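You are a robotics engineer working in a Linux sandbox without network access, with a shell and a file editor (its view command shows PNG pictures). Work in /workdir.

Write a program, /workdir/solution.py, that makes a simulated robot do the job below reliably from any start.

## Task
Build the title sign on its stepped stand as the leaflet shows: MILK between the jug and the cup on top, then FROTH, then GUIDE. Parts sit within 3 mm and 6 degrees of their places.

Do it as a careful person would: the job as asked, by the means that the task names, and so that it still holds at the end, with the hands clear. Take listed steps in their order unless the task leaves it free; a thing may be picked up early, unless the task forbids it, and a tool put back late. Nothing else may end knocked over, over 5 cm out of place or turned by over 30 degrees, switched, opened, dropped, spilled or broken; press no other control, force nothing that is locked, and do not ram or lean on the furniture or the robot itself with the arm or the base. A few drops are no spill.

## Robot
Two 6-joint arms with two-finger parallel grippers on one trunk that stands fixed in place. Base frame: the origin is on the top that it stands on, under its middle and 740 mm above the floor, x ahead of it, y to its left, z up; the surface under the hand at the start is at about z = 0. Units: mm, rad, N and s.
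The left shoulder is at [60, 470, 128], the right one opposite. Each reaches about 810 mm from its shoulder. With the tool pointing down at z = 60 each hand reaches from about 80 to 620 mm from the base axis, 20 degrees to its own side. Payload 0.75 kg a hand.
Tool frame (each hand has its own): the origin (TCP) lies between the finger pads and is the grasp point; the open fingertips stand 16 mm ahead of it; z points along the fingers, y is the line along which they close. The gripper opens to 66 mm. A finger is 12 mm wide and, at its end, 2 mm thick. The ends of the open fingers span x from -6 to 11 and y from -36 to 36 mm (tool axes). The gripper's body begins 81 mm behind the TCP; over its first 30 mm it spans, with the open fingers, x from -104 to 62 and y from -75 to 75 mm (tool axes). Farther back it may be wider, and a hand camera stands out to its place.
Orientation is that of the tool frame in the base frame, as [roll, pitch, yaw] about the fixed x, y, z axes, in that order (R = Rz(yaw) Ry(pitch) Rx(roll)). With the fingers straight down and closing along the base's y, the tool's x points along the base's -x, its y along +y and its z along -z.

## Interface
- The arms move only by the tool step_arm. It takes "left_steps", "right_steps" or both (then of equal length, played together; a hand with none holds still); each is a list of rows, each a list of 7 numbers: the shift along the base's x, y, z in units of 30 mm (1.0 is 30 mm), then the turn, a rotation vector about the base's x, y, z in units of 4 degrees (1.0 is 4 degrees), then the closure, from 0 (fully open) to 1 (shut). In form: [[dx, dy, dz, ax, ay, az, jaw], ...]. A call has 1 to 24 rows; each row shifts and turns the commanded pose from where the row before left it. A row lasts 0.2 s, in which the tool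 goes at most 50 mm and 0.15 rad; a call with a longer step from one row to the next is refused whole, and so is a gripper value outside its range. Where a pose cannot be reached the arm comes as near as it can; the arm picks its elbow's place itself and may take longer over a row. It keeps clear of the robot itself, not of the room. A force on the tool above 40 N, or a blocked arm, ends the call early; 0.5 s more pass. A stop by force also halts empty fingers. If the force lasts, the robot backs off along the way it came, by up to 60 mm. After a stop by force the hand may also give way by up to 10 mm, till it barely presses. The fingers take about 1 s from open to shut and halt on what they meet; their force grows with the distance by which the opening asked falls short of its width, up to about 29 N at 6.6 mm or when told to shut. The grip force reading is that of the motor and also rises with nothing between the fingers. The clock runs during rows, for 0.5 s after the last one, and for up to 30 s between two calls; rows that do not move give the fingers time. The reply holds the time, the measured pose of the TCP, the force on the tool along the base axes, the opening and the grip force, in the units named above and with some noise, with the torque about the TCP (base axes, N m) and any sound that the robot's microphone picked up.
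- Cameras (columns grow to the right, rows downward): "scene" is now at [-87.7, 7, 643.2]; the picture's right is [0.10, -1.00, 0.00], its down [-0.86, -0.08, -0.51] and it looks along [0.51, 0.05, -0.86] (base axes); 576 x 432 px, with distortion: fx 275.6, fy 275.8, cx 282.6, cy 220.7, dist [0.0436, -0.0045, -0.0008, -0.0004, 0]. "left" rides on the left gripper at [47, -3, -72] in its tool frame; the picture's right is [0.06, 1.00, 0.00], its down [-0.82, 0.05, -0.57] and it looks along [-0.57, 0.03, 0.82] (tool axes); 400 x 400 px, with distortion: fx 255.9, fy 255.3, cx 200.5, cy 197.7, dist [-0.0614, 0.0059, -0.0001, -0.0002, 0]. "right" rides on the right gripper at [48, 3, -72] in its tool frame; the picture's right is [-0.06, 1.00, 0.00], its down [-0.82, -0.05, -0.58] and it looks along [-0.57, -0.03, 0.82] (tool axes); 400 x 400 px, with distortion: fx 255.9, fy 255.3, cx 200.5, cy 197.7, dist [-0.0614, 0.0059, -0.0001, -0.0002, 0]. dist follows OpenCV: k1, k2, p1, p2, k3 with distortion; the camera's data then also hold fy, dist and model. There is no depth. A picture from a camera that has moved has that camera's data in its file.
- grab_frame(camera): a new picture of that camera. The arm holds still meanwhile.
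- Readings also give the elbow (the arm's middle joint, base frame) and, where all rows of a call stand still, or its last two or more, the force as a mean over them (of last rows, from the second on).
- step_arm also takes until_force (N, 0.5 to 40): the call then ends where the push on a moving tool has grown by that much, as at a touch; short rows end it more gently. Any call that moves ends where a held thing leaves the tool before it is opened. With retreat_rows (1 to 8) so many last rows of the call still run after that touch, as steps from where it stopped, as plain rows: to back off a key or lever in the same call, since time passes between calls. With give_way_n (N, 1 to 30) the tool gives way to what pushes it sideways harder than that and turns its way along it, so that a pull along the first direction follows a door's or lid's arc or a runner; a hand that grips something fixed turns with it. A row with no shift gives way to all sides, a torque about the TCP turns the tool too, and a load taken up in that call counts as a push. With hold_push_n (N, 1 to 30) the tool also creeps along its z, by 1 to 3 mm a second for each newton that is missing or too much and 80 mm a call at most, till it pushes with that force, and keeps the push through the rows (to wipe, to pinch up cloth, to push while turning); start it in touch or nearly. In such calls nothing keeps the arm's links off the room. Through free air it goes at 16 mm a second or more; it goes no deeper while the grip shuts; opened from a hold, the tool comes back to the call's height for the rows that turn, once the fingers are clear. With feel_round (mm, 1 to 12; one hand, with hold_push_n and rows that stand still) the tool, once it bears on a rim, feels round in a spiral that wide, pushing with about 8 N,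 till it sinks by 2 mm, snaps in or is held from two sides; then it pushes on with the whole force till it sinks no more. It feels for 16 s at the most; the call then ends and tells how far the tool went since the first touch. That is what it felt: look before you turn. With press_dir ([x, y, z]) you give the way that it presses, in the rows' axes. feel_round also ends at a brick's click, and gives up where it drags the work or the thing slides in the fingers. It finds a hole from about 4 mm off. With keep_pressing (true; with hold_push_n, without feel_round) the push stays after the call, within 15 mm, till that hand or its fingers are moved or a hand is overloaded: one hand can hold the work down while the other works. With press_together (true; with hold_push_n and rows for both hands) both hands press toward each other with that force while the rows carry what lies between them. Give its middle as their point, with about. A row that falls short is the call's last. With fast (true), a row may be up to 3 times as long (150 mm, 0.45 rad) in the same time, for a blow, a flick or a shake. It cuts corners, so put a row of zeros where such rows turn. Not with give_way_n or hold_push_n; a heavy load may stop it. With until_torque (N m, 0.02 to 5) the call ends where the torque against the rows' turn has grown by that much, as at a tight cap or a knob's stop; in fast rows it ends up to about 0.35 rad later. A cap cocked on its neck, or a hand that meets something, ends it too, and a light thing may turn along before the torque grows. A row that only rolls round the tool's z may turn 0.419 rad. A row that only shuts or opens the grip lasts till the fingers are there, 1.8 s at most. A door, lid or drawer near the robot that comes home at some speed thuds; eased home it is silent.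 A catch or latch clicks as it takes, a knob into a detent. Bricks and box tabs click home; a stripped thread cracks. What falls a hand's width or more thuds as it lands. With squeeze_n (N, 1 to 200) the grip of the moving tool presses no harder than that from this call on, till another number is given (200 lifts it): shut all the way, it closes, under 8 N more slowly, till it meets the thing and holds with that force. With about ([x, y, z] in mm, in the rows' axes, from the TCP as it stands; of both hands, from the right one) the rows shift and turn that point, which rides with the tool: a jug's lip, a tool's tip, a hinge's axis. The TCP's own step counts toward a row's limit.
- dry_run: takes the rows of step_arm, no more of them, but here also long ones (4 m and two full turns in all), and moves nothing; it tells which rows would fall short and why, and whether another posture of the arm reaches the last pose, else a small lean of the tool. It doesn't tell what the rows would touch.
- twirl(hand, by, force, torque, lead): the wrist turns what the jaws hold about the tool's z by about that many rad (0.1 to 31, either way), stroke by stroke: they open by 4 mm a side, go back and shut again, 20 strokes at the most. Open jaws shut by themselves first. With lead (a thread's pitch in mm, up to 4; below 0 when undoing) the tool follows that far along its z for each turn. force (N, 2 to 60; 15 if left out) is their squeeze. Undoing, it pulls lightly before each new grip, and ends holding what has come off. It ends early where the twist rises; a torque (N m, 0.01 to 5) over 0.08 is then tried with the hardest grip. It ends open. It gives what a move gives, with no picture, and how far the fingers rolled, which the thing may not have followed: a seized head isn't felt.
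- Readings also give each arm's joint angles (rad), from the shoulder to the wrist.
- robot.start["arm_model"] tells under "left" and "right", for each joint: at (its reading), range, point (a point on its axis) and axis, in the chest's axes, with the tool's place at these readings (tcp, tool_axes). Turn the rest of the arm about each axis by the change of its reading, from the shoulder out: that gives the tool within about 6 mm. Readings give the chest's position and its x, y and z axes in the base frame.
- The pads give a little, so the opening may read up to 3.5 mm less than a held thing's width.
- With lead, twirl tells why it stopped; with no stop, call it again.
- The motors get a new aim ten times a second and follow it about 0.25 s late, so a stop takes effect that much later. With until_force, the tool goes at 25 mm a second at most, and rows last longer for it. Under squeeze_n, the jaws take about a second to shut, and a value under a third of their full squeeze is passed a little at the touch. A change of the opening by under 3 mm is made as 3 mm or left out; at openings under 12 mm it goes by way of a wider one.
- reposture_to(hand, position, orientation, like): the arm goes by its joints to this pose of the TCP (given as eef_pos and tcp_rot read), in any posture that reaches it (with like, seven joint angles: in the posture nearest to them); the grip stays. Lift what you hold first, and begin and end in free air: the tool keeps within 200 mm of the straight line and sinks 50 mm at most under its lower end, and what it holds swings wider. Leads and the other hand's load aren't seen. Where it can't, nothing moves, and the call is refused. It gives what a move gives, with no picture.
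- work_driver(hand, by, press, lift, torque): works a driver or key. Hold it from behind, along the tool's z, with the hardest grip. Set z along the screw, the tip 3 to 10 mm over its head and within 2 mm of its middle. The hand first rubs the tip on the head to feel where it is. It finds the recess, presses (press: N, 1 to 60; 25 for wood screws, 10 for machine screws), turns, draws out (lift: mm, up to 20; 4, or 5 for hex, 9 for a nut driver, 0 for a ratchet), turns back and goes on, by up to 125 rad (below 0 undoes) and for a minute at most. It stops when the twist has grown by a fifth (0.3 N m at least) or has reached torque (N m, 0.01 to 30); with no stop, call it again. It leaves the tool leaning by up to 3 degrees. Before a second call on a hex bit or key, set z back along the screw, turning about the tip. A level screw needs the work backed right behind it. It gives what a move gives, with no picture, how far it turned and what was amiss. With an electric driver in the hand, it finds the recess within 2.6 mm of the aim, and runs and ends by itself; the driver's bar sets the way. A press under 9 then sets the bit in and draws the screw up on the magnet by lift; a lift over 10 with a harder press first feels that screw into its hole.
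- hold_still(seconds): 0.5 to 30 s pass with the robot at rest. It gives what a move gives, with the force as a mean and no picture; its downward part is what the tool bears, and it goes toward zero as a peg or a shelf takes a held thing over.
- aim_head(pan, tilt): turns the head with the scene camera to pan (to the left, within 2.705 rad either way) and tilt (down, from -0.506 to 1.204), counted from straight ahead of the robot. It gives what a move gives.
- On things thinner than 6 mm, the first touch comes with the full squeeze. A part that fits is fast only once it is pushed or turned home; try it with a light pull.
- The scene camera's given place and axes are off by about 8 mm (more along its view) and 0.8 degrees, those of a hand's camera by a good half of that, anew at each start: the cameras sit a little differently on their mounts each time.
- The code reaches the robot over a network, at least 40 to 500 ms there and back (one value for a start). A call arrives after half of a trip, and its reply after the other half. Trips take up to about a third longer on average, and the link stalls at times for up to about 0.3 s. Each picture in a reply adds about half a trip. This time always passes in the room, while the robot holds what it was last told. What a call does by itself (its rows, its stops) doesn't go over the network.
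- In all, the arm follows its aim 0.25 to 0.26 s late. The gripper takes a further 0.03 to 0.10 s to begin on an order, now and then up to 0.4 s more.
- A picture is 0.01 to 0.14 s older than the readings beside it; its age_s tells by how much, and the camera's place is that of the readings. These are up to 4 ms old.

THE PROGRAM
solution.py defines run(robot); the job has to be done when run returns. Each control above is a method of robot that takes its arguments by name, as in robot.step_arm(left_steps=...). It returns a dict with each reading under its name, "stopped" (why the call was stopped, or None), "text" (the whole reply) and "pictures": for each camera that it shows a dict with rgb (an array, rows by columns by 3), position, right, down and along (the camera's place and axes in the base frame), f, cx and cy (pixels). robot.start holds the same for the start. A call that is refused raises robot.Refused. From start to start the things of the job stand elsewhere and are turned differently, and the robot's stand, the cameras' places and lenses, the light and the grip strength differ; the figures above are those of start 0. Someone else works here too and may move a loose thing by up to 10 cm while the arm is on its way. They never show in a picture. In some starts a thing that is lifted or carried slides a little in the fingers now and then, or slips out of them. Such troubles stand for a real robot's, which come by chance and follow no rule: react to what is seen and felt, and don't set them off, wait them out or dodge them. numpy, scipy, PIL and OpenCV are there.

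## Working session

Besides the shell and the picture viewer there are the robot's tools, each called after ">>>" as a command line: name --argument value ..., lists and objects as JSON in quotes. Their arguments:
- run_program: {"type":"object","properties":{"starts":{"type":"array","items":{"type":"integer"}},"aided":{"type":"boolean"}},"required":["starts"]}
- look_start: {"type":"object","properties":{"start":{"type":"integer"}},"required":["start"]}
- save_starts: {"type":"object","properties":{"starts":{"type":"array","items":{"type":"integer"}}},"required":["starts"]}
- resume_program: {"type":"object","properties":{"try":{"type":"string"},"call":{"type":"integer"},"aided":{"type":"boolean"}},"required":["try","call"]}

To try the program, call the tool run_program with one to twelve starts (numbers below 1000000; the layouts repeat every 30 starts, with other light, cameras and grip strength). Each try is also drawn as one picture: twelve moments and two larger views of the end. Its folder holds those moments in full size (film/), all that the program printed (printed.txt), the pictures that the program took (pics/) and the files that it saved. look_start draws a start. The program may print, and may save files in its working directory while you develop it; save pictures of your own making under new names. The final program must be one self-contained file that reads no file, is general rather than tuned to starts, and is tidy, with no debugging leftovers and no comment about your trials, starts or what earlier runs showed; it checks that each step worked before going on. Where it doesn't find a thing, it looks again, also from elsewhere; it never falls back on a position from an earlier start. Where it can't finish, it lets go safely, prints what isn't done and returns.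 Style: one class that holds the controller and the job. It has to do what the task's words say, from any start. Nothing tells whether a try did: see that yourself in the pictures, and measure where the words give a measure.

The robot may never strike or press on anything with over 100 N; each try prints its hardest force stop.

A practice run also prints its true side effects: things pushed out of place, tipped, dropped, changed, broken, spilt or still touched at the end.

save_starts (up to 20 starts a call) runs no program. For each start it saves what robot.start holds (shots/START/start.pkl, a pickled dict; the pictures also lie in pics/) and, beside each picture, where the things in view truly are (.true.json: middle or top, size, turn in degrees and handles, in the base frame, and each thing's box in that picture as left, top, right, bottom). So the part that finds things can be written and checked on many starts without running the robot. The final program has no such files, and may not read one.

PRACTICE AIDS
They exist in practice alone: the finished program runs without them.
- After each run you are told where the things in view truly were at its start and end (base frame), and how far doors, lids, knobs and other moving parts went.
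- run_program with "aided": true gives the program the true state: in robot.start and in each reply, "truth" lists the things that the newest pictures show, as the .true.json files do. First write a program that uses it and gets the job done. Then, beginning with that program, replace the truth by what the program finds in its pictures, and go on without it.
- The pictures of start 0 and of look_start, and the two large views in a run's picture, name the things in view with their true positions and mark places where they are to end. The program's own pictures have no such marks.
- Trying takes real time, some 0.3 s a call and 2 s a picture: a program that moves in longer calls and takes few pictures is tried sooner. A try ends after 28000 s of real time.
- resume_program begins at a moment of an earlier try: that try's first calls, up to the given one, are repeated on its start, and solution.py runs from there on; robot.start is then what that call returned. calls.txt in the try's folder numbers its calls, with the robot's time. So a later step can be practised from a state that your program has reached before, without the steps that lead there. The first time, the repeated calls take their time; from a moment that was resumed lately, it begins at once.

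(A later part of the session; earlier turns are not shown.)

```bash
cd /workdir && cat src/f_plan.py src/h_survey.py
```

```text
# ---------------------------------------------------------------- grips

OPEN_TO_TAKE, OPEN_TO_LEAVE = 16, 8
UNUSUAL, REGRIP_COST = 12, 12


def is_rail(thing):
    return thing.kind.startswith('rail')


def face_grip(x, z, facing, lean):
    """The tool in a part's frame: fingertips at (x, z), camera and lean toward `facing` x."""
    return shift(x, 0, z) @ turn(z=90 + 90 * facing) @ turn(y=180 - lean) @ frame(-FINGERTIP)


def make_grip(pose, cost, width, facing=0, roll=0, play=OPEN_TO_TAKE, rough=False):
    """With a roll the hand comes in aslant, and the part tips to meet the pads as they shut."""
    pivot = shift(z=24 if width == THICK else 8)
    entry = pivot @ turn(x=roll) @ inv(pivot) @ pose
    return Record(pose=pose, entry=entry, width=width, facing=facing, play=min(play, FULL_OPENING - width),
                  rough=rough, cost=cost + roll ** 2 / 14 + (OPEN_TO_TAKE - play) * 1.5)


def face_grips(kind):
    """Grips on a piece's two faces, with the pads well on the material."""
    glyph = SHAPES[kind].prisms[0]
    pad = lattice(steps(4, 2) + FINGERTIP[0], [0], FINGERTIP[2] - np.array([0.5, 2, 4, 6, 9]))
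    grips = []
    for facing, lean in product((1, -1), (-45, -20, -10, 0, 10, 20, 30, 38, 50, 62)):
        options = []
        for x, depth in product(steps(12, 2), (7, 10, 13, 16, 19, 22)):
            pose = face_grip(x, glyph.high[1] - depth, facing, lean)
            bare = [1 - inside(glyph, apply(pose, pad)[:, [0, 2]] + (0, slide)).mean() for slide in (0, 5, 10)]
            cost = np.dot(bare, (8, 2, 1)) + abs(x - 4 * facing) / 10 + abs(depth - 19) / 6
            options.append((cost + (lean / 25) ** 2 - min(lean, 0) / 5 + UNUSUAL * (lean > 45), x, depth, pose))
        chosen = []
        for cost, x, depth, pose in sorted(options, key=lambda item: item[0]):
            if len(chosen) < 4 and all(np.hypot(x - a, depth - b) > 7 for a, b in chosen):
                grips += [make_grip(pose, cost, THICK, facing, roll)
                          for roll in ((0,) if chosen else (0, 7, -7, 14, -14))]
                chosen.append((x, depth))
        cost, _, _, pose = min((option for option in options if option[2] == 7), key=lambda item: item[0])
        grips += [make_grip(pose, cost, THICK, facing, roll, OPEN_TO_LEAVE) for roll in (0, 7, -7)]
    return grips


def edge_grips(kind):
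    """Grips across a piece's width or height, from all round, where two edges stand opposite."""
    points, grips = SHAPES[kind].points, []
    for axes in (np.eye(4), turn(y=90)):
        across, _, along = apply(inv(axes), points).T
        chosen = []
        for spot in np.r_[FOOT / 2, np.arange(along.max() - 4, along.min() + 3, -1)]:
            near, wide = (across[np.abs(along - spot) < reach] for reach in (2, 5))
            if np.ptp(wide) > np.ptp(near) + 0.6 or any(abs(spot - other) < 14 for other in chosen):
                continue
            chosen.append(spot)
            width = np.ptp(near)
            for lean, way in product(range(-180, 180, 15), (90, -90)):
                place = near.min() + width / 2, -2.5 * np.sin(lean * DEG) ** 3, spot - 2.5 * np.cos(lean * DEG)
                pose = axes @ frame(place) @ turn(x=-lean) @ turn(z=way) @ DOWN @ frame(-FINGERTIP)
                x, y, back = (apply(inv(pose), points) - FINGERTIP).T * [[1], [1], [-1]]
                if np.abs(y[(back > -2) & (np.abs(x) < 7 + 0.37 * back)]).max() < width / 2 + 1:
                    cost = UNUSUAL + 2 * (len(chosen) > 1) + abs(width - 34) / 4
                    grips += [make_grip(pose, cost, width, play=play) for play in (OPEN_TO_TAKE, OPEN_TO_LEAVE)]
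    return grips


def rough_grips(part, fine):
    """Grips that only enclose a piece as it now rests; it turns to suit the pads as they shut."""
    centre, grips = shift(z=part.shape.high[2] / 2), []
    step, depths = (5, (1, -4, -7)) if fine else (10, (4, -5))
    for yaw, roll, lean in product(range(0, 360, step), steps(30, min(step, 7.5)), steps(50, step)):
        axes = frame(axes=part.pose[:3, :3].T) @ turn(z=yaw) @ turn(x=roll) @ turn(y=lean) @ DOWN
        askew = (np.arccos(np.abs(axes[:3, 1]).clip(0, 1)) / DEG / (22, 36, 22)).min()
        for depth in depths if askew < 1 else ():
            pose = centre @ axes @ shift(z=depth) @ frame(-FINGERTIP)
            x, y, z = (apply(inv(pose), part.shape.points) - FINGERTIP).T
            between = y[(z < 2) & (np.abs(x) < 7 - 0.37 * z)]
            if z.min() < -8 and len(between) and np.ptp(between) < FULL_OPENING - OPEN_TO_LEAVE:
                grips.append(make_grip(pose @ shift(y=(between.min() + between.max()) / 2),
                                       2 * UNUSUAL + 10 * askew ** 2 - depth / 3, np.ptp(between),
                                       play=OPEN_TO_LEAVE, rough=True))
    return grips


@lru_cache(maxsize=None)
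def grips_for(kind):
    if kind in GLYPHS:
        return face_grips(kind) + edge_grips(kind)
    return [make_grip(face_grip(facing * offset, 5 + 2 * (play < OPEN_TO_TAKE), facing, lean),
                      (offset / 30) ** 2 + (lean / 22) ** 2, 28, facing, roll, play)
            for facing, offset, lean in product((1, -1), (-60, -20, 0, 20, 40, 60, 90), (0, 10, 20, 30, 40))
            for roll, play in ((0, OPEN_TO_TAKE), (0, OPEN_TO_LEAVE), (12, OPEN_TO_LEAVE), (-12, OPEN_TO_LEAVE))]


def stands_up(grip):
    """Whether the grip is on the foot's ends and suits both a lying and a standing piece."""
    return grip.cost < UNUSUAL + 1 and not grip.facing and abs(grip.pose[2, 2] + 0.7) < 0.1


def rests_of(part):
    return (np.eye(4),) if is_rail(part) else RESTS


def approach(grip, pose):
    """The side from which the hand comes to a part at this pose, and to which it leaves."""
    _, closing, fingers = (pose @ grip.pose)[:3, :3].T
    return unit(UP - closing * closing[2]) if grip.facing else -fingers


# A seat is a row and a slot in it; the slot None stands for the row's rail.
# The leaflet's steps are the rails, then the rows from the top down.
LEAFLET_STEPS = [[(row, None) for row in (2, 1, 0)]] + [
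    [(row, slot) for slot in sorted(range(len(kinds)), key=lambda i: abs(slot_x(i, len(kinds))))]
    for row, kinds in enumerate(ROWS)]
SEATS = sum(LEAFLET_STEPS, [])


def kind_for(seat):
    row, slot = seat
    return 'rail%d' % len(ROWS[row]) if slot is None else ROWS[row][slot]


def tipped(facing, angle):
    """A piece tipped about the front corner of its tab on the `facing` side."""
    corner = shift(9 * facing, -4, -TAB)
    return corner @ turn(x=angle, y=facing * angle) @ inv(corner)


def circle(radius):
    return [(radius * np.cos(angle), radius * np.sin(angle)) for angle in np.arange(9) * np.pi / 4]


    # ------------------------------------------------------------ surveying

    def locate(self, view, kind):
        """Looks for a stand, rack or rail in a head view; returns the best match and its score."""
        paint, *size = FOOTPRINTS[kind]
        mask = paint_masks(view)[paint] & ~silhouettes(view, self.things)
        doubt, best = spread(np.eye(4), (8, 8, 0.3), (0.05, 0.05, 3)), (0.0, None)
        yaws = lattice(steps(9, 1.5), steps(90 * (kind == 'stand'), 90)).sum(1)
        for pose in footprint_matches(view, mask, *size, 12):
            if not within_reach(pose[:3, 3]) or kind == 'stand' and norm(pose[:2, 3]) > STAND_REACH:
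                continue
            results = []
            for rival in ('rail5', 'rail6') if paint == 'tan' else (kind,):
                thing = make_thing(rival, pose)
                guesses = pose_guesses(view, [thing], self.things, [pose @ turn(z=yaw) for yaw in yaws],
                                       level_slides(40, 2.5), 3)
                results.append(best_fit(view, thing, self.things, guesses, doubt)[1:] + (rival,))
            score, pose, winner = max(results, key=lambda result: result[0])
            if winner == kind and score > best[0]:
                best = score, pose
            if best[0] > 0.6:
                break
        return best

    def locate_leaflet(self, view):
        leaflet = make_thing('leaflet', level(*self.stand.pose[:2, 3] + (140, 0), 0, -90))
        guesses = pose_guesses(view, [leaflet], self.things, [leaflet.pose @ turn(z=a) for a in steps(16, 2)],
                               level_slides(130, 5))
        return best_fit(view, leaflet, self.things, guesses, spread(np.eye(4), (10, 10, 1), (0.05, 0.05, 3)))[1:]

    def update_fixtures(self, view):
        """Adds the large things that a head view shows, and follows those that were moved."""
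        for thing in self.showing(view, 60):
            before = self.score(view, thing)
            if thing.kind in FOOTPRINTS and thing.parent is None and before < SEEN + 0.2 * is_rail(thing):
                everything = self.things
                self.things = [t for t in everything if not among(thing, ancestry(t))]
                score, pose = self.locate(view, thing.kind)
                self.things = everything
                if score > max(LEAST_MATCH[thing.kind], before + 0.12):
                    pose = min((pose, pose @ turn(z=180)), key=lambda p: apart(p, thing.pose)[1])
                    self.put_on_map(thing, pose, 10, 3)
                    self.absorb(view)
                elif is_rail(thing) and before < 0.33:
                    self.take_off_map(thing)
        for kind in self.missing(LEAST_MATCH):
            if kind != 'stand' and self.missing(['stand']):
                break
            score, pose = self.locate_leaflet(view) if kind == 'leaflet' else self.locate(view, kind)
            if score > LEAST_MATCH[kind]:
                self.put_on_map(make_thing(kind, pose), pose, (25, 25, 0.1), (0.03, 0.03, 3))
                self.absorb(view)

    def head_survey(self):
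        """Looks over the table with the head, the arms out of the way; it aims anew while a large thing is missing."""
        self.park(*self.arms)
        views, aside = [], (0, 0.25, -0.25)[self.failures['survey'] % 3]
        for pan, tilt in HEAD_AIMS:
            views.append(self.head_view(pan + aside, tilt))
            self.update_fixtures(views[-1])
        self.failures['survey'] = self.failures['survey'] + 1 if self.missing(LEAST_MATCH) else 0
        if self.missing(('stand', 'leaflet')):
            self.things = []
            raise Setback('the stand and its leaflet are not both in sight')
        self.update_clutter(views)
        return views

    def find_rails(self):
        """Surveys the table; a rail that was lost may lie on something, or on its side."""
        known, views = list(self.things), self.head_survey()
        for kind in self.missing(('rail6', 'rail5')):
            _, score, pose = max((fallen_rail(view, kind, self.things) for view in views), key=lambda match: match[0])
            if score > SEEN:
                self.put_on_map(make_thing(kind, pose), pose, (10, 10, 10), (10, 3, 3))
        for rail in [rail for rail in self.all_of('rail5', 'rail6') if not among(rail, known)]:
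            for aside in (-50, 50):
                view = self.look_at(middle(rail), 240, heading(rail.pose) + 90 + aside, 60, either_side=True)
                if not self.confirm(view, rail) or self.score(view, rail) < SEEN + 0.15:
                    others = [thing for thing in self.things if thing is not rail]
                    self.put_on_map(rail, rail_in_depth(view, rail, others, views[0]), (3, 3, 3), (3, 1, 1))
                    self.absorb(view)
            if self.score(view, rail) < SEEN:
                self.take_off_map(rail)

    def update_clutter(self, views):
        heights = []
        for view in views:
            known = silhouettes(view, self.things, 5) | (view.mask > 0)
            heights.append(clutter_heights(view, known))
        self.clutter = np.max(heights, 0)
        self.clutter[norm(lattice(GRID_X, GRID_Y), axis=1).reshape(self.clutter.shape) < 70] = 0
        # Glass and thin things don't show, so the hands stay high out beyond the shoulders.
        self.clutter[np.ix_(GRID_X > 150, np.abs(GRID_Y) > 500)] += 260
        self.clutter = self.clutter.clip(0, 300)
        self.obstacles = robot_parts() + [back_wall(self.all_of('leaflet')[0])]

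    def calibrate(self, arm):
        """Looks at the stand from two sides, which tells how the arm's readings are off."""
        for aside in (-25, -80, -55):
            view = self.look_at(apply(self.stand.pose, (-50 * arm.side, -10, 60)), 250,
                                heading(self.stand.pose) + 90 + aside * arm.side, 55, [arm])
            if aside != -25 and self.score(view, self.stand) > SEEN - 0.06:
                return
        raise Setback('the %s hand cannot make out the stand' % arm.name)

    def read_rack(self, view, rack):
        """Tells which of the missing pieces stand in a rack's free places."""
        kinds = self.missing(GLYPHS)
        seats = [rack.pose @ shift(x, y, RACK_HEIGHT) for x, y in RACK_SEATS]
        seats = [seat for seat in seats if all(apart(seat, t.pose)[0] > 15 for t in self.things)]
        evidence, fits, slides, found = np.zeros((len(seats), len(kinds))), {}, [], []
        for (i, seat), kind in product(enumerate(seats), set(kinds)):
            piece, turns = make_thing(kind, seat), (0,) if kind in SYMMETRIC else (0, 180)
            guesses = pose_guesses(view, [piece], self.things, [seat @ turn(z=yaw) for yaw in turns],
                                   level_slides(10, 1))
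            fits[i, kind] = best_fit(view, piece, self.things, guesses, spread(seat, *IN_RACK))
            evidence[i, [k == kind for k in kinds]] = max(fits[i, kind][0], 0)
        for i, k in zip(*linear_sum_assignment(evidence, maximize=True)):
            _, score, pose = fits[i, kinds[k]]
            if score > SEEN and evidence[i, k] > 0.85 * evidence[i].max():
                seat = seats[i] @ turn(z=180 * (apart(pose, seats[i])[1] > 90))
                found.append(self.put_on_map(make_thing(kinds[k], seat), seat, *IN_RACK, rack))
                slides.append((pose - seat)[:3, 3])
        if found:
            self.loosen(rack, 2, 1)
            self.refine(view, self.showing(view), rack, [frame(np.median(slides, 0)) @ rack.pose])
        for piece in found:
            if self.score(view, piece) < SEEN - 0.05:
                self.take_off_map(piece)

    def identify(self, view, lead):
        """What the patch of colour near a lead could be: missing pieces and poses, the likeliest first."""
        near = [s for s in sightings(view, self.things) if s.paint == lead.paint and norm(s.place - lead.place) < 90]
        if lead.merit > 1.4:
            near.append(Record(place=lead.place, pixel=project(view, lead.place)[0], merit=0))
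        sighting, found = max(near, key=lambda s: s.merit - norm(s.place - lead.place) / 60, default=None), []
        for free in (False, True) if sighting else ():
            if free and (not self.mishap or found and found[0].score > 0.65):
                break
            for kind in set(self.missing(PAINTED[lead.paint])):
                piece = make_thing(kind, np.eye(4))
                for guess in (tumbled_guesses(view, piece, self.things, sighting.place) if free
                              else resting_guesses(view, piece, self.things, sighting.pixel)):
                    evidence, score, pose = best_fit(view, piece, self.things, [guess],
                                                     free_doubt(view, guess) if free else LOOSE)
                    if all(max(apart(pose, other.pose)) > 5 or other.kind != kind for other in found):
                        found.append(Record(evidence=evidence, score=score, pose=pose, kind=kind, free=free, view=view))
            found.sort(key=lambda match: -match.evidence)
        return found[:8]

    def map_piece(self, matches, views):
        """Maps the piece that suits all views best, if it suits each of them."""
        best = Record(evidence=15, piece=None)
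        for match in matches:
            piece = make_thing(match.kind, match.pose)
            evidence, scores = cross_fit(sorted(views, key=lambda view: view is not match.view), piece,
                                         self.things, match.free)
            evidence *= 0.85 if match.free else 1
            if evidence > best.evidence and scores.min() > FAINT and scores.max() > SEEN + 0.03:
                best = Record(evidence=evidence, piece=piece, doubt=((2, 2, 2), (3, 3, 3)) if match.free else (3, 4))
        if best.piece:
            self.put_on_map(best.piece, best.piece.pose, *best.doubt)
            self.absorb(views[-1])
        return best.piece

    def inspect(self, lead):
        """Looks at a lead from high up and, if it may be a piece, from near by; returns the views."""
        views = [self.look_at(lead.place, 250, slope=65, lowest=165)]
        matches = self.identify(views[0], lead)
        for aside in (45, -45):
            if not matches or matches[0].score < 0.4:
                break
            best = max(matches, key=lambda match: match.evidence)
            lead = Record(paint=lead.paint, place=apply(best.pose, PIECE_CENTRE), merit=0)
            distance, lowest = (170, 85) if best.score > 0.55 else (230, 140)
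            azimuth = np.arctan2(*(lead.place - views[0].pose[:3, 3])[1::-1]) / DEG + aside
            views.append(self.look_at(lead.place, distance, azimuth, 55, lowest=lowest))
            matches += self.identify(views[-1], lead)
            if self.map_piece(matches, [views[0], views[-1]]):
                break
        return views

    def find_pieces(self):
        """Maps the missing pieces: in the racks, where the head sees them, or behind things."""
        for aside in (0, 20):
            for rack in self.all_of('rack'):
                if len(self.missing(PAINTED['white'])) > aside / 20:
                    view = self.look_at(middle(rack) + (0, 0, 25), 200, heading(rack.pose) + 90 + aside)
                    self.read_rack(view, rack)
                    if aside and self.score(view, *self.family(rack)) < 0.3:
                        self.take_off_map(rack)
        views, leads, tried, self.hints = self.head_survey(), self.hints, [], []
        unseen = np.array([p for p in lattice(GRID_X[::6], GRID_Y[::6], [25])
                           if within_reach(p) and abs(p[1]) < 560
                           and clearance(p[None], self.things + self.obstacles) > 5])
        unseen = unseen[cell_values(self.clutter, unseen) < 60]
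        for _ in range(20):
            if not self.missing(GLYPHS):
                break
            for view in views:
                leads += sightings(view, self.things)
                in_view = in_sight(view, *project(view, unseen), 15)
                unseen = unseen[~in_view | hidden(view.pose[:3, 3], unseen, self.things)]
            leads = [lead for lead in leads if self.missing(PAINTED[lead.paint])
                     and clearance(lead.place[None], self.obstacles) > -20
                     and all(norm(lead.place - old.place) > 35 or lead.paint != old.paint for old in tried)
                     and all(norm((lead.place - middle(t))[:2]) > (10 if self.mishap else 25)
                             for t in self.all_of(*PAINTED[lead.paint]))]
            leads.sort(key=lambda lead: norm(lead.place - middle(self.stand)) / 500 - lead.merit)
            views = []
            try:
                if leads and (leads[0].merit - norm(leads[0].place - middle(self.stand)) / 500 > 0.3
                              or not len(unseen)):
                    tried.append(leads[0])
                    views = self.inspect(leads[0])
                elif len(unseen):
                    crowd = (norm(unseen[:, None] - unseen, axis=2) < 90).sum(1).clip(0, 12)
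                    spot = unseen[(norm(unseen - middle(self.stand), axis=1) - 15 * crowd).argmin()]
                    unseen = unseen[norm(unseen - spot, axis=1) > 30]
                    views = [self.look_at(spot, 280, slope=65, lowest=180)]
                else:
                    break
            except Setback as setback:
                print('While searching:', setback)
        if tried:
            self.head_survey()
```

```bash
cd /workdir && cat src/g_core.py
```

```text
# A step that could not be done as planned; the job looks again and goes on.
Setback = RuntimeError
# Scores above which a thing counts as seen, and as still there.
SEEN, FAINT = 0.5, 0.38
CREEP = (0.3, 0.3, 0.12), (0.04, 0.04, 0.1)


class SignBuilder:
    """Holds the map of the table, drives both arms and does the job."""

    def __init__(self, robot):
        self.robot = robot
        self.covariance = np.zeros((0, 0))
        self.things = []
        self.obstacles = robot_parts()
        self.clutter = np.zeros((len(GRID_X), len(GRID_Y)))
        self.placed, self.hints, self.bad_spots, self.failures = {}, [], [], Counter()
        self.mishap = False
        self.arms = [self.make_arm(name) for name in SIDES]
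        self.head = Record(errors=np.zeros(6), tally=0, state=self.new_state(spread(np.eye(4), (6, 6, 10), 0.7)))

    def make_arm(self, name):
        start = self.robot.start
        arm = Record(name=name, side=SIDES[name], errors=np.zeros(len(ARM_DOUBT)),
                     state=self.new_state(np.diag(ARM_DOUBT ** 2)), local=np.eye(4), trim=np.zeros(6),
                     lead=np.zeros(6), held=None, hold=None, grip=None, parked=False, pressed=False,
                     unsure=False, strayed=False, tally=0)
        self.read(arm, start)
        arm.command = arm.joints + 0.8 * joint_lag(arm.side, arm.joints)[0]
        arm.aim, arm.opening = arm.joints, arm.width
        view = make_view(start['pictures'][name])
        arm.mount = camera_mount(view, inv(chain(arm.side, arm.joints)[0]) @ view.pose, arm.width)
        return arm

    # ------------------------------------------------------------ the map

    def new_state(self, covariance):
        """Adds unknowns to the joint estimate; returns their indices."""
        count = len(self.covariance)
        self.covariance = np.pad(self.covariance, (0, len(covariance)))
        self.covariance[count:, count:] = covariance
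        return np.arange(count, len(self.covariance))

    def put_on_map(self, thing, pose, place, angle, parent=None):
        """Notes where a thing is, give or take `place` mm and `angle` degrees."""
        self.carry(thing, pose)
        thing.pose, thing.parent = pose, parent
        if thing.state is None:
            thing.state = self.new_state(np.eye(6))
        self.covariance[thing.state] = self.covariance[:, thing.state] = 0
        self.loosen(thing, place, angle)
        if not among(thing, self.things):
            self.things.append(thing)
        return thing

    def take_off_map(self, thing):
        gone = self.family(thing)
        self.things = [other for other in self.things if not among(other, gone)]
        self.placed = {seat: part for seat, part in self.placed.items() if not among(part, gone)}

    def loosen(self, thing, place, angle):
        """Allows for a slide and a turn; single numbers mean on a level."""
        level_axes = np.isscalar(place)
        self.covariance[np.ix_(thing.state, thing.state)] += spread(
            np.eye(4) if level_axes else thing.pose, (place, place, 0.05) if level_axes else place,
            (0.02, 0.02, angle) if level_axes else angle)

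    def family(self, thing):
        return [other for other in self.things if among(thing, ancestry(other))]

    def carry(self, thing, pose):
        """Moves a thing on the map, with all that rides on it."""
        motion = pose @ inv(thing.pose)
        for member in self.family(thing):
            member.pose = motion @ member.pose

    def all_of(self, *kinds):
        return [thing for thing in self.things if thing.kind in kinds]

    @property
    def stand(self):
        return self.all_of('stand')[0]

    def missing(self, kinds):
        """Those of the job's things of these kinds that are not on the map."""
        return [kind for kind in kinds for _ in range(INVENTORY[kind] - len(self.all_of(kind)))]

    def refine(self, view, things, lead=None, guesses=(), needed=0.4):
        """Fits things to a picture; if they match, updates the map and the calibration.

        Guesses for the pose of `lead` (a thing or the view) are tried as well.
        """
        movers = [view]
        for thing in things:
            movers += [link for link in ancestry(thing) if not among(link, movers)]
        links = np.zeros((6 * len(movers), len(self.covariance)))
        links[:6, view.state] = view.rates
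        for number, thing in enumerate(movers[1:], 1):
            links[6 * number:6 * number + 6, thing.state] = np.eye(6)
        prior = links @ self.covariance @ links.T
        prior[:6, :6] += view.jitter
        blockers = self.things + view.riders
        saved = [(item, item.pose) for item in [view] + blockers]

        def trial(subjects, reaches, start):
            nudges, posterior = fit(view, subjects, blockers, movers, prior, reaches, start)
            scores, counts = agreement(view, subjects, blockers)
            for item, pose in saved:
                item.pose = pose
            surprise = nudges @ np.linalg.solve(prior, nudges)
            return Record(nudges=nudges, posterior=posterior, scores=scores, surprise=surprise,
                          score=scores @ counts / (counts.sum() + 5),
                          evidence=(scores - 0.3) @ counts - surprise / 4)

        trials = [trial(things, reaches, None) for reaches in ((3, 2, 2), (8, 5, 3, 2))]
        for guess in guesses:
            start = np.concatenate([gap(guess, lead.pose) * (mover is lead) for mover in movers])
            trials.append(trial(things, (6, 4, 3, 2), start))
        best = max(trials, key=lambda result: result.evidence)
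        matching = [thing for thing, score in zip(things, best.scores) if score > 0.3]
        if 0 < len(matching) < len(things):
            best = trial(matching, (3, 2), best.nudges)
        if best.score < needed or best.surprise > 80 + 5 * len(movers):
            return False
        gain = self.covariance @ links.T @ inv(prior)
        self.covariance -= gain @ (prior - best.posterior) @ gain.T
        self.covariance = (self.covariance + self.covariance.T) / 2
        change = gain @ best.nudges
        for thing in sorted(self.things, key=lambda t: -len(list(ancestry(t)))):
            self.carry(thing, nudge(thing.pose, change[thing.state]))
        for body in self.arms + [self.head]:
            body.errors = body.errors + change[body.state]
        seen_from = nudge(view.pose, best.nudges[:6])
        for rider in view.riders:
            rider.pose = seen_from @ inv(view.pose) @ rider.pose
        view.pose = seen_from
        if view.arm is not None:
            view.arm.local = np.eye(4)
            view.arm.local = view.pose @ inv(self.tool(view.arm) @ view.arm.mount)
        return True

    # ------------------------------------------------------------ looking

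    def snap(self, arm):
        """A picture from a hand's camera, posed by the calibrated readings."""
        view = make_view(self.robot.grab_frame(camera=arm.name)['pictures'][arm.name])
        self.covariance[arm.state, arm.state] += (0.01 * ARM_DOUBT) ** 2
        arm.local = np.eye(4)
        view.pose = self.tool(arm) @ arm.mount
        view.arm, view.state, view.riders = arm, arm.state, []
        view.rates = error_rates(arm.side, arm.joints + arm.errors[:6], view.pose[:3, 3])
        view.jitter = spread(view.pose, 0.6, 0.2)
        mask_fingers(view, arm.mount, arm.width + bool(arm.held))
        learn_table_tint(arm, view)
        if arm.held:
            arm.held.pose, arm.held.parent = self.tool(arm) @ arm.hold, view
            view.riders.append(arm.held)
        return view

    def head_view(self, pan, tilt):
        self.robot.aim_head(pan=pan, tilt=tilt)
        view = make_view(self.robot.grab_frame(camera='scene')['pictures']['scene'])
        view.pose = view.pose @ nudge(np.eye(4), self.head.errors)
        view.arm, view.state, view.riders = None, self.head.state, []
        view.rates, view.jitter = np.kron(np.eye(2), view.pose[:3, :3]), spread(view.pose, 1.5, 0.15)
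        for arm in self.arms:
            for outline in arm_outlines(arm.side, arm.joints):
                mask_hull(view, outline)
        learn_table_tint(self.head, view)
        self.absorb(view)
        return view

    def look(self, arm):
        """Takes a picture with a hand's camera and brings the map up to date."""
        view = self.snap(arm)
        self.absorb(view)
        if arm.held and not arm.unsure and self.track_held(view) < 0.25:
            arm.unsure = True
            raise Setback('the part in the hand cannot be made out')
        return view

    def absorb(self, view):
        things = self.showing(view)
        if things:
            for thing in things:
                self.loosen(thing, *CREEP)
            doubt = view.rates @ self.covariance[np.ix_(view.state, view.state)] @ view.rates.T
            span = 3 * view.focal[0] * np.sqrt(np.trace(doubt[3:, 3:]) + np.trace(doubt[:3, :3]) / 250 ** 2)
            self.refine(view, things, view, camera_guesses(view, things, min(span, 40)) if span > 9 else ())

    def showing(self, view, least=12):
        """The things of which the view should show enough to judge them."""
        if not self.things:
            return []
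        edges = visible_edges(view, self.things, self.things + view.riders)
        counts = np.bincount(edges.owner, minlength=len(self.things))
        return [thing for thing, count in zip(self.things, counts)
                if count >= least and (view.arm is None or thing.kind != 'leaflet')]

    def score(self, view, *things):
        scores, counts = agreement(view, things, self.things + view.riders)
        return scores @ counts / (counts.sum() + 5)

    def confirm(self, view, thing):
        """Whether the view shows the thing where the map has it, or so near that it can be put right."""
        root = list(ancestry(thing))[-1]
        family = [root] + [member for member in self.family(root) if member is not root]
        judged = family if root.kind == 'stand' and thing.kind not in GLYPHS else [thing]
        if self.score(view, *judged) < SEEN + 0.1:
            others = [other for other in self.things + view.riders if not among(other, family)]
            swing = min(15, 900 / root.shape.radius)
            poses = [nudge(root.pose, np.r_[0, 0, 0, UP * yaw * DEG]) for yaw in steps(swing, swing / 5)]
            self.loosen(root, 4, swing / 3)
            self.refine(view, self.showing(view) or [thing], root,
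                        pose_guesses(view, family, others, poses, level_slides(12, 1)))
        return not self.correct_by_slots(view, root) and self.score(view, *judged) > (SEEN if is_rail(root) else FAINT)

    def correct_by_slots(self, view, root):
        """Puts a rail or rack right that the map has whole slots off; tells whether it was."""
        pitch = RACK_PITCH if root.kind == 'rack' else SLOT_PITCH * is_rail(root)
        poses, scores = [root.pose @ shift(x=count * pitch) for count in (0, 1, -1, 2, -2) if pitch], []
        for pose in poses:
            self.carry(root, pose)
            scores.append(self.score(view, *self.family(root)) + 0.06 * (not scores))
        if poses:
            self.carry(root, poses[np.argmax(scores)])
        return bool(poses) and np.argmax(scores) > 0

    def track_held(self, view):
        """Fits the held part, which may have slid down or swung between the pads; returns the score."""
        arm = view.arm
        part, tool = arm.held, view.pose @ inv(arm.mount)
        expected, pad, closing = tool @ arm.hold, tool @ frame(FINGERTIP - (0, 0, 4)), tool[:3, 1]
        lever = np.eye(6)
        lever[:3, 3:] = np.cross((expected - pad)[:3, 3], np.eye(3))
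        doubt = lever @ spread(tool, (0.7, 0.5, 0.7), (1, 1.5, 1)) @ lever.T
        down, swing = -unit(UP - closing * closing[2]), 10 if arm.pressed else 3
        angles = np.outer((2, 4, 7, 10, 14, 18) if is_rail(part) else (4, 8, 12, 16, 20), (1, -1)).flat
        best = Record(evidence=-np.inf)
        for drop, angle in [*product((0, 2, 4, 6, 8, 10, 13, -3), [0]), *product((0, 4), angles)]:
            part.pose = frame(drop * down) @ pad @ turn(y=angle) @ inv(pad) @ expected
            fit(view, [part], self.things + [part], [part], doubt, (3, 2, 2))
            (score,), (count,) = agreement(view, [part], self.things + [part])
            moved = gap(part.pose @ inv(expected) @ pad, pad)
            sunk, aside = moved[:3] @ down, moved[:3] @ np.cross(down, closing)
            oddness = norm([sunk / (5 if sunk > 0 else 1.5), aside / 1.5, moved[3:] @ closing / DEG / swing])
            evidence = (score - 0.15) * count - 3 * (oddness + bool(drop or angle))
            if evidence > best.evidence:
                best = Record(evidence=evidence, score=score * count / (count + 5), pose=part.pose)
        part.pose, arm.hold, arm.pressed = best.pose, inv(tool) @ best.pose, False
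        return best.score

    def vantage(self, target, distance=190, azimuth=None, slope=50, arms=None, either_side=False, lowest=85):
        """An arm and a tool pose from which its camera sees the target, as nearly as asked as can be."""
        options, arms = [], arms or [arm for arm in self.arms if not arm.held]
        for arm, yaw, dip, range_ in product(arms, range(-180, 180, 15), (42, 50, 60, 70, 82),
                                             (distance, distance + 60, distance + 140)):
            eye = target - range_ * (turn(z=yaw) @ turn(y=dip))[:3, 0]
            pose = frame(eye) @ turn(z=yaw) @ turn(y=105 + dip) @ frame(-arm.mount[:3, 3])
            joints = self.joints(arm, pose)
            if joints is None or joints[2] < 0.6:
                continue
            period = 180 if either_side else 360
            off = 0 if azimuth is None else abs((yaw - azimuth + period / 2) % period - period / 2)
            cost = (off / 25) ** 2 + ((dip - slope) / 18) ** 2 + (range_ - distance) / 50
            options.append((cost + 0.4 * np.abs(joints - arm.joints).sum(), arm, pose, eye, joints))
        probes = target + lattice((-8, 8), (-8, 8), (-8, 10))
        options.sort(key=lambda option: option[0])
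        for most_hidden in (0, 4, 8):
            for _, arm, pose, eye, joints in options:
                covers = [t for t in self.things if clearance(target[None], [t]) > 8]
                if hidden(eye, probes, covers).sum() <= most_hidden and self.room(arm, joints).min() > 25 \
                        and self.swept(arm, joints)[:, 2].min() > lowest:
                    return arm, pose
        raise Setback('no place to look from')

    def look_at(self, target, *wishes, **more_wishes):
        arm, pose = self.vantage(target, *wishes, **more_wishes)
        arm.opening = FULL_OPENING
        self.travel(arm, pose, 25)
        return self.look(arm)

    # ------------------------------------------------------------ moving

    def read(self, arm, reply):
        axes = Rotation.from_euler('xyz', reply[arm.name + '_tcp_rot']).as_matrix()
        joints = joints_for(arm.side, frame(reply[arm.name + '_eef_pos'], axes))
        coarse = np.delete(reply[arm.name + '_joint angles'], 2)
        arm.joints = joints if joints is not None and np.abs(joints - coarse).max() < 0.05 else coarse
        arm.width = reply[arm.name + '_grip_width']

    def tool(self, arm, joints=None):
        """Where the tool truly is at these readings (by default the present ones)."""
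        base, hand = mountings(arm.side, arm.errors)
        joints = arm.joints if joints is None else joints
        return arm.local @ base @ chain(arm.side, joints + arm.errors[:6])[0] @ hand

    def joints(self, arm, pose):
        """The readings at which the tool truly has this pose; None if out of reach."""
        base, hand = mountings(arm.side, arm.errors)
        joints = joints_for(arm.side, inv(arm.local @ base) @ pose @ inv(hand))
        if joints is None:
            return None
        joints = joints - arm.errors[:6]
        return joints if ((joints > JOINT_LOW) & (joints < JOINT_HIGH)).all() else None

    def rows(self, arm, commands):
        poses = [chain(arm.side, joints)[0] for joints in [arm.command] + commands]
        closure = float(np.clip(1 - arm.opening / FULL_OPENING, 0, 1))
        return [(gap(b, a) / np.repeat((30, 4 * DEG), 3)).tolist() + [closure]
                for a, b in zip(poses, poses[1:])]

    def send(self, arm, commands):
        """Plays joint commands, one a row, and watches for stops and for a lost part."""
        arm.parked = False
        for first in range(0, len(commands), 24):
            batch = commands[first:first + 24]
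            reply = self.robot.step_arm(**{arm.name + '_steps': self.rows(arm, batch)})
            arm.command = batch[-1]
            for each in self.arms:
                self.read(each, reply)
            stop = reply['stopped'] or 'out of reach' in reply['text'] and 'out of reach'
            if stop:
                arm.command, arm.aim, arm.strayed = arm.joints, arm.joints, True
            if arm.held and arm.width < THICK - 5:
                self.lose(arm.held, apply(self.tool(arm) @ arm.hold, arm.held.shape.middle))
                arm.held = None
                raise Setback('the part slipped out of the fingers')
            if stop:
                raise Setback('the arm was stopped: ' + stop)

    def follow(self, arm, path, pace=45.0, free=True):
        """Goes through joint waypoints at `pace` mm a row, allowing for sag and friction.

        In free air, what the arm still misses by is learned as a trim for the next short move.
        """
        commands, before, last = [arm.command], arm.joints, arm.joints if free else arm.aim
        if np.abs(path[-1] - before).sum() > 0.8:
            arm.trim = np.zeros(6)
        for joints in path:
            (sag, band), way = joint_lag(arm.side, joints), joints - last
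            lead = np.where(np.abs(way) > 1.5e-3, np.sign(way), arm.lead)
            if pace < 20 and (lead != arm.lead).any():
                commands.append(commands[-1] + band * (lead - arm.lead))
            start, end = commands[-1], joints + sag + arm.trim + band * lead
            samples = [chain(arm.side, q)[0]
                       for q in np.linspace(start, end, 2 + int(np.abs(end - start).sum() * 3))]
            strides = np.max([apart(a, b) for a, b in zip(samples, samples[1:])], 0) * (len(samples) - 1)
            count = int(max(strides[0] / pace, strides[1] / (pace / 6))) + 1
            commands += list(np.linspace(start, end, count + 1)[1:])
            last, arm.lead = joints, lead
        arm.aim, arm.pressed = last, arm.pressed or not free
        self.send(arm, commands[1:] + [commands[-1]] * (pace > 20))
        if free:
            lag = arm.command - arm.joints - sag
            if np.abs(lag).max() > 3 * MOST_TRIM:
                arm.strayed = True
                raise Setback('the arm fell short')
            moved = (np.abs(way) > 2e-3) & (np.abs(arm.joints - before) > 2e-3)
            trim = np.where(moved, lag - band * arm.lead, np.clip(arm.trim, lag - band, lag + band))
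            arm.trim = trim.clip(-MOST_TRIM, MOST_TRIM)
            arm.lead = ((lag - arm.trim) / band).clip(-1, 1)

    def glide(self, arm, poses, pace=12.0, free=True):
        """Takes the tool through poses along straight lines."""
        path, last = [], self.tool(arm, None if free else arm.aim)
        for pose in poses:
            step = gap(pose, last)
            count = int(norm(step[:3]) / 25) + 1
            path += [self.joints(arm, nudge(last, step * (k + 1) / count)) for k in range(count)]
            last = pose
        if any(joints is None for joints in path):
            raise Setback('out of reach')
        self.follow(arm, path, pace, free)

    def settle(self, arm, pose, tolerance, point=FINGERTIP, tries=4):
        """Brings a point of the tool to rest within `tolerance`, and twice that in height."""
        before = np.zeros(3)
        for attempt in range(tries + 1):
            miss = apply(self.tool(arm), point) - apply(pose, point)
            if norm(before) > 6 and miss @ before > 0.75 * before @ before:
                raise Setback('something is in the way of the hand')
            if attempt == tries or norm(miss * (1, 1, 0.5)) < tolerance and apart(self.tool(arm), pose)[1] < 1:
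                return miss
            self.glide(arm, [pose])
            before = miss

    def set_jaws(self, arm, opening):
        arm.opening = opening
        self.send(arm, [arm.command])

    def swept(self, arm, joints):
        """Points on the hand, the forearm and what the hand holds."""
        tool, (_, _, pivots) = self.tool(arm, joints), chain(arm.side, joints)
        points = [apply(tool, hand_points(max(arm.width, arm.opening))),
                  np.linspace(pivots[2], pivots[4], 8) - (0, 0, 40)]
        if arm.held:
            points.append(apply(tool @ arm.hold, box_points(arm.held.shape.low, arm.held.shape.high, 12)))
        return np.vstack(points)

    def space(self, points, but=()):
        """How far the points keep from the things on the map, and from the table and its clutter."""
        things = [thing for thing in self.things + self.obstacles if not among(thing, but)]
        return np.array([clearance(points, things), (points[:, 2] - 0.7 * cell_values(self.clutter, points)).min()])

    def room(self, arm, joints):
        return self.space(self.swept(arm, joints))

    def raised(self, arm, joints, height, pull=0):
        """The posture with the tool higher up and drawn in, leaning toward the shoulder if it must."""
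        pose = self.tool(arm, joints)
        inward = unit((shoulder(arm.side) - pose[:3, 3]) * (1, 1, 0))
        for lean in range(0, 44, 2):
            step = np.r_[inward * (pull + 6 * max(0, lean - 24)) + (0, 0, height),
                         np.cross((0, 0, 1), inward) * lean * DEG]
            found = self.joints(arm, nudge(pose, step))
            if found is not None and found[2] > min(0.6, joints[2]):
                return found
        return None

    def rise(self, arm, height):
        above = self.raised(arm, arm.joints, height) if height and arm.joints[2] > 0.3 else None
        if above is not None:
            self.follow(arm, [above], 12)

    def reposture(self, arm, pull=0):
        """Lifts the tool and draws it in by the joints, which also renews the commanded pose."""
        joints = self.raised(arm, arm.joints, 30, pull)
        if joints is None:
            raise Setback('the arm cannot be drawn up')
        pose = chain(arm.side, joints)[0]
        self.read(arm, self.robot.reposture_to(
            hand=arm.name, position=pose[:3, 3].tolist(), like=np.insert(joints, 2, 0).tolist(),
            orientation=Rotation.from_matrix(pose[:3, :3]).as_euler('xyz').tolist()))
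        arm.command, arm.aim, arm.trim = joints, arm.joints, np.zeros(6)
        arm.strayed = arm.parked = False

    def route(self, arm, goal):
        """Joint waypoints to the goal that keep clear of everything on the map."""
        start, best = arm.joints, Record(lack=np.inf, danger=np.inf)
        rooms = np.array([self.room(arm, joints) for joints in (start, goal)])
        ends = np.array([self.tool(arm, joints)[:3, 3] for joints in (start, goal)])
        hanging = ends[0, 2] - self.swept(arm, start)[:, 2].min()
        floor = 80 + hanging if norm(ends[0] - ends[1]) > 100 else 0
        for pull, rise in product((0, 80, -60, 160), (0, 25, 50, 90, 140, 200)):
            top = max(*ends[:, 2], floor) + rise
            path = [self.raised(arm, joints, top - end[2], pull) for joints, end in zip((start, goal), ends)]
            if any(joints is None for joints in path):
                continue
            path, lack, danger = [start] + path + [goal], 0.0, 0.0
            samples = [np.linspace(a, b, 2 + int(np.abs(b - a) @ (22, 20, 20, 10, 10, 6)))[1:]
                       for a, b in zip(path, path[1:])]
            for joints in np.vstack(samples):
                away, room = norm(self.tool(arm, joints)[:3, 3] - ends, axis=1), self.room(arm, joints)
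                wanted = (rooms - 3 + 0.25 * away[:, None]).min(0).clip(None, 25)
                wanted[1] = min(wanted[1], *rooms[away < 250, 1] - 3, 25)
                lack, danger = max(lack, *wanted - room), max(danger, *np.minimum(wanted - 4, 8) - room)
                if (danger, lack) > (best.danger, best.lack):
                    break
            if (danger, lack) < (best.danger, best.lack):
                best = Record(lack=lack, danger=danger, path=path[1:])
            if lack == 0:
                break
        if best.danger > 5:
            raise Setback('no clear way')
        return best.path

    def travel(self, arm, pose, pace=45.0, make_way=True):
        """Takes the tool to a pose in free air, the other arm first making way."""
        if make_way:
            self.park(*[other for other in self.arms if other is not arm])
        if arm.joints[2] < 0.42:
            # Along a line, the elbow of a nearly straight arm could flip.
            self.reposture(arm, 60)
        elif arm.strayed:
            self.reposture(arm)
        arm.local = np.eye(4)
        goal = self.joints(arm, pose)
        if goal is None:
            raise Setback('out of reach')
        path = self.route(arm, goal)
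        path = [b for a, b in zip([arm.joints] + path, path) if np.abs(b - a).max() > 0.01] or [goal]
        self.follow(arm, path, pace)

    def park(self, *arms):
        for arm in arms:
            if not arm.parked:
                self.travel(arm, shift(230, 470 * arm.side, 300) @ DOWN, make_way=False)
                arm.parked = True
```

```bash
cd /workdir && cat main_full.py && cat devpart.py | head -120 && cat ends.py && python ends.py 030
```

```text
def run(robot):
    s=Dev(Link(robot))
    try: s.build()
    except Exception: print(traceback.format_exc()[-900:])
    s.dump('end'); print('t',s.robot.time,'calls',s.robot.calls,'views',s.n,'cpu %.0f'%time.process_time())

# ======================= development only
import os, json, pickle, time, io, sys, traceback
np.set_printoptions(precision=2,suppress=True,linewidth=220)
def draw(view,things,scale=2,blockers=None):
    im=cv2.resize(view.rgb[:,:,::-1].copy(),None,fx=scale,fy=scale,interpolation=cv2.INTER_CUBIC)
    if things:
        e=visible_edges(view,things,blockers or things)
        for p,o in zip(e.pixels,e.owner):
            cv2.circle(im,tuple(int(x) for x in np.round(((p+.5)*scale-.5)*4)),3,(255,0,255) if things[o].parent is view else (0,0,255),-1,cv2.LINE_AA,2)
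    return np.ascontiguousarray(im[::-1,::-1]) if view.size[0]==400 else im
def grid(ims,cols,out='/workdir/tmp/a.png'):
    ims=list(ims)
    while len(ims)%cols: ims.append(ims[0]*0)
    cv2.imwrite(out,np.vstack([np.hstack(ims[i:i+cols]) for i in range(0,len(ims),cols)]))
_mv=make_view
def make_view(p):
    v=_mv(p); v.rgb=np.ascontiguousarray(p['rgb']); return v
_gf=grips_for
def grips_for(k):
    gs=_gf(k)
    if not hasattr(gs[0],'key'):
        for i,g in enumerate(gs): g.key=(k,i)
    return gs
class P(pickle.Pickler):
    def persistent_id(s,o):
        if type(o) is Record:
            for k,v in SHAPES.items():
                if v is o: return ('shape',k)
            if hasattr(o,'facing'):
                if hasattr(o,'key') and o is grips_for(o.key[0])[o.key[1]]: return ('grip',)+o.key
class U(pickle.Unpickler):
    def persistent_load(s,p): return SHAPES[p[1]] if p[0]=='shape' else grips_for(p[1])[min(p[2],len(grips_for(p[1]))-1)]
def fmt(T): return '(%.0f %.0f %.0f y%.0f t%.0f)'%(*T[:3,3],heading(T),np.arccos(np.clip(T[2,2],-1,1))/DEG)
def g6(a,b): g=gap(inv(b)@a,np.eye(4)); return np.r_[g[:3],g[3:]/DEG].round(1)
class Link:
    def __init__(s,robot): s.r=robot; s.start=robot.start; s.Refused=robot.Refused; s.calls=0; s.time=0
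    def __getattr__(s,name):
        def call(**k):
            s.calls+=1; r=getattr(s.r,name)(**k); s.time=r.get('time',s.time)
            if r.get('stopped'): LOG('STOP call',s.calls,r['stopped'][:150])
            if name=='step_arm':
                for l in r['text'].split('\n'):
                    if not l.startswith(('left_','right_','chest','head','time','left joints allow','right joints allow')) and l.strip(): LOG('     TEXT',l[:250])
            return r
        return call
def LOG(*a):
    with open('log.txt','a') as f: print(*a,file=f)
class Dev(SignBuilder):
    n=0; pending=None
    def dump(s,name,*extra):
        d={k:v for k,v in s.__dict__.items() if k not in('robot','pending')}; d['clutter']=s.clutter.astype(np.uint16)
        keep=[(v,v.image,v.edge_maps) for v in list(extra)+[a.held.parent for a in s.arms if a.held and a.held.parent] if hasattr(v,'image')]
        for v,_,_ in keep: v.image=v.edge_maps=None
        with open(name+'.pkl','wb') as f: P(f).dump((d,extra))
        for v,a,b in keep: v.image=a; v.edge_maps=b
    @classmethod
    def load(c,path,robot=None):
        s=c.__new__(c); d,extra=U(open(path,'rb')).load(); s.__dict__.update(d); s.robot=robot; s.clutter=s.clutter.astype(float)
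        for v in extra:
            if hasattr(v,'rgb'):
                v.image=brightened(v.rgb)
                if not hasattr(v,'table_tint'): learn_table_tint(Record(tally=0),v)
        for b in s.arms+[s.head]: b.tally=getattr(b,'tally',0)
        s.mishap=getattr(s,'mishap',False); s.bad_spots=getattr(s,'bad_spots',[])
        for a in s.arms: a.trim=getattr(a,'trim',np.zeros(6)); a.pressed=getattr(a,'pressed',False); a.unsure=getattr(a,'unsure',False); a.strayed=getattr(a,'strayed',False)
        return (s,*extra)
    def save(s,view,name=''):
        im=draw(view,s.things+view.riders); cv2.putText(im,'%d %s'%(view.n,name),(5,24),0,.8,(0,255,255),2)
        cv2.imwrite('d%03d.jpg'%view.n,im,[1,85])
    def snap(s,arm):
        v=super().snap(arm); v.n=s.n; s.n+=1; s.dump('v%03d'%v.n,v); return v
    def absorb(s,v):
        first=not hasattr(v,'p0')
        if not hasattr(v,'n'): v.n=s.n; s.n+=1; s.dump('v%03d'%v.n,v)
        if first: v.p0=v.pose
        super().absorb(v); th=s.showing(v); name=[f.name for f in traceback.extract_stack() if f.name not in('absorb','look','look_at','head_view')][-1]
        if th:
            sc,c=agreement(v,th,s.things+v.riders)
            if first or v.arm: LOG('  view',v.n,v.arm.name[0] if v.arm else 'h',name,'c%d t%.0f'%(s.robot.calls,s.robot.time),'sc %.2f'%(sc@c/c.sum()),g6(v.pose,v.p0),'low:',*['%s %.2f/%d'%(t.kind,a,b) for t,a,b in zip(th,sc,c) if a<.5 and b>25])
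        v.name=name; s.save(v,name)
    def track_held(s,v):
        h=v.arm.hold; sc=super().track_held(v); LOG('     held %.2f'%sc,g6(v.arm.hold,h)); s.save(v,getattr(v,'name','')); return sc
    def confirm(s,v,t):
        F=s.family(s.stand) if among(s.stand,ancestry(t)) and t.kind not in GLYPHS else [t]; a=s.score(v,*F); r=super().confirm(v,t); LOG('     confirm',t.kind,'%.2f -> %.2f'%(a,s.score(v,*F)),'own %.2f'%s.score(v,t)); s.save(v,'confirm '+t.kind); return r
    def identify(s,v,g):
        r=super().identify(v,g); LOG('     identify',*['%s %.0f %.2f %s%s;'%(m.kind,m.evidence,m.score,fmt(m.pose),'F'*m.free) for m in r[:3]]); return r
    def inspect(s,lead):
        LOG(' inspect',lead.paint,lead.place.round(),'%.1f'%lead.merit); return super().inspect(lead)
    def put_on_map(s,t,pose,*a,**k):
        if t.state is None: LOG('     + %s %s'%(t.kind,fmt(pose)))
        return super().put_on_map(t,pose,*a,**k)
    def o6(s,arm,pose): g=gap(s.offset(arm,pose),np.eye(4)); return np.r_[g[:3],g[3:]/DEG].round(1)
    goal=seat=None
    def plan(s,seat):
        t0=time.process_time(); s.dump('plan%03d'%s.n); m=super().plan(seat); s.seat=seat
        if m is None: return LOG('PRINT Setback: noplan',kind_for(seat))
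        g=m.start.grip
        LOG('PLAN c%d t%.0f'%(s.robot.calls,s.robot.time),seat,kind_for(seat),m.start.arm.name,'final' if m.final else 'spot '+fmt(m.goal),'cost %.1f f%d lean %.0f at'%(m.cost,g.facing,np.arccos(-g.entry[2,2])/DEG),apply(g.pose,FINGERTIP).round(),'cpu %.1f'%(time.process_time()-t0)); s.seat=seat; return m
    def settle(s,arm,pose,*a,**k):
        c=s.robot.calls; m=super().settle(arm,pose,*a,**k); LOG('     settle',m.round(1),s.robot.calls-c); return m
    def glide(s,arm,poses,pace=12.,free=True):
        super().glide(arm,poses,pace,free)
        if not free and arm.held:
            G=min(s.seat_poses(s.seat),key=lambda p:apart(p,s.tool(arm)@arm.hold)[1]) if s.goal is None else s.goal
            a=gap(inv(G)@poses[-1]@arm.hold,np.eye(4)); LOG('     press%d'%len(poses),a[:3].round(1),'->',s.o6(arm,G))
    def set_jaws(s,arm,o):
        super().set_jaws(arm,o)
        if o==0: LOG('     shut',arm.width)
    def set_down(s,arm,pose):
        s.goal=pose
        try: super().set_down(arm,pose)
        finally: s.goal=None
    def judge(s,seat,views):
        r=super().judge(seat,views); G=min(s.seat_poses(seat),key=lambda p:apart(p,r.pose)[1])
        if len(views)==1 or not r.seated or r.score<.6: LOG('     misfit',kind_for(seat),'%.2f'%r.score,g6(r.pose,G),not r.seated)
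        return r
    def take(s,arm,part,g):
        LOG('     take',part.kind,arm.name,fmt(part.pose),'w%.0f cost %.1f'%(g.width,g.cost),'ROUGH'*g.rough); return super().take(arm,part,g)
def print(*a,_p=print,**k):
import sys,glob,cv2,numpy as np
ims=[]
for d in sorted(glob.glob('runs/%s_*'%sys.argv[1])):
    fs=sorted(glob.glob(d+'/pics/*_left.png')+glob.glob(d+'/pics/*_right.png'),key=lambda f:int(f.split('/')[-1].split('_')[0]))
    for f in (fs[-3],fs[-1]):
        im=np.ascontiguousarray(cv2.imread(f)[::-1,::-1][110:]); cv2.putText(im,d.split('start')[1],(5,282),0,.8,(0,255,255),2); ims.append(im)
for k in range(0,len(ims),12):
    p=ims[k:k+12]
    while len(p)%4: p.append(p[0]*0)
    cv2.imwrite('tmp/end%d.jpg'%(k//12),np.vstack([np.hstack(p[i:i+4]) for i in range(0,len(p),4)]),[1,92])
```

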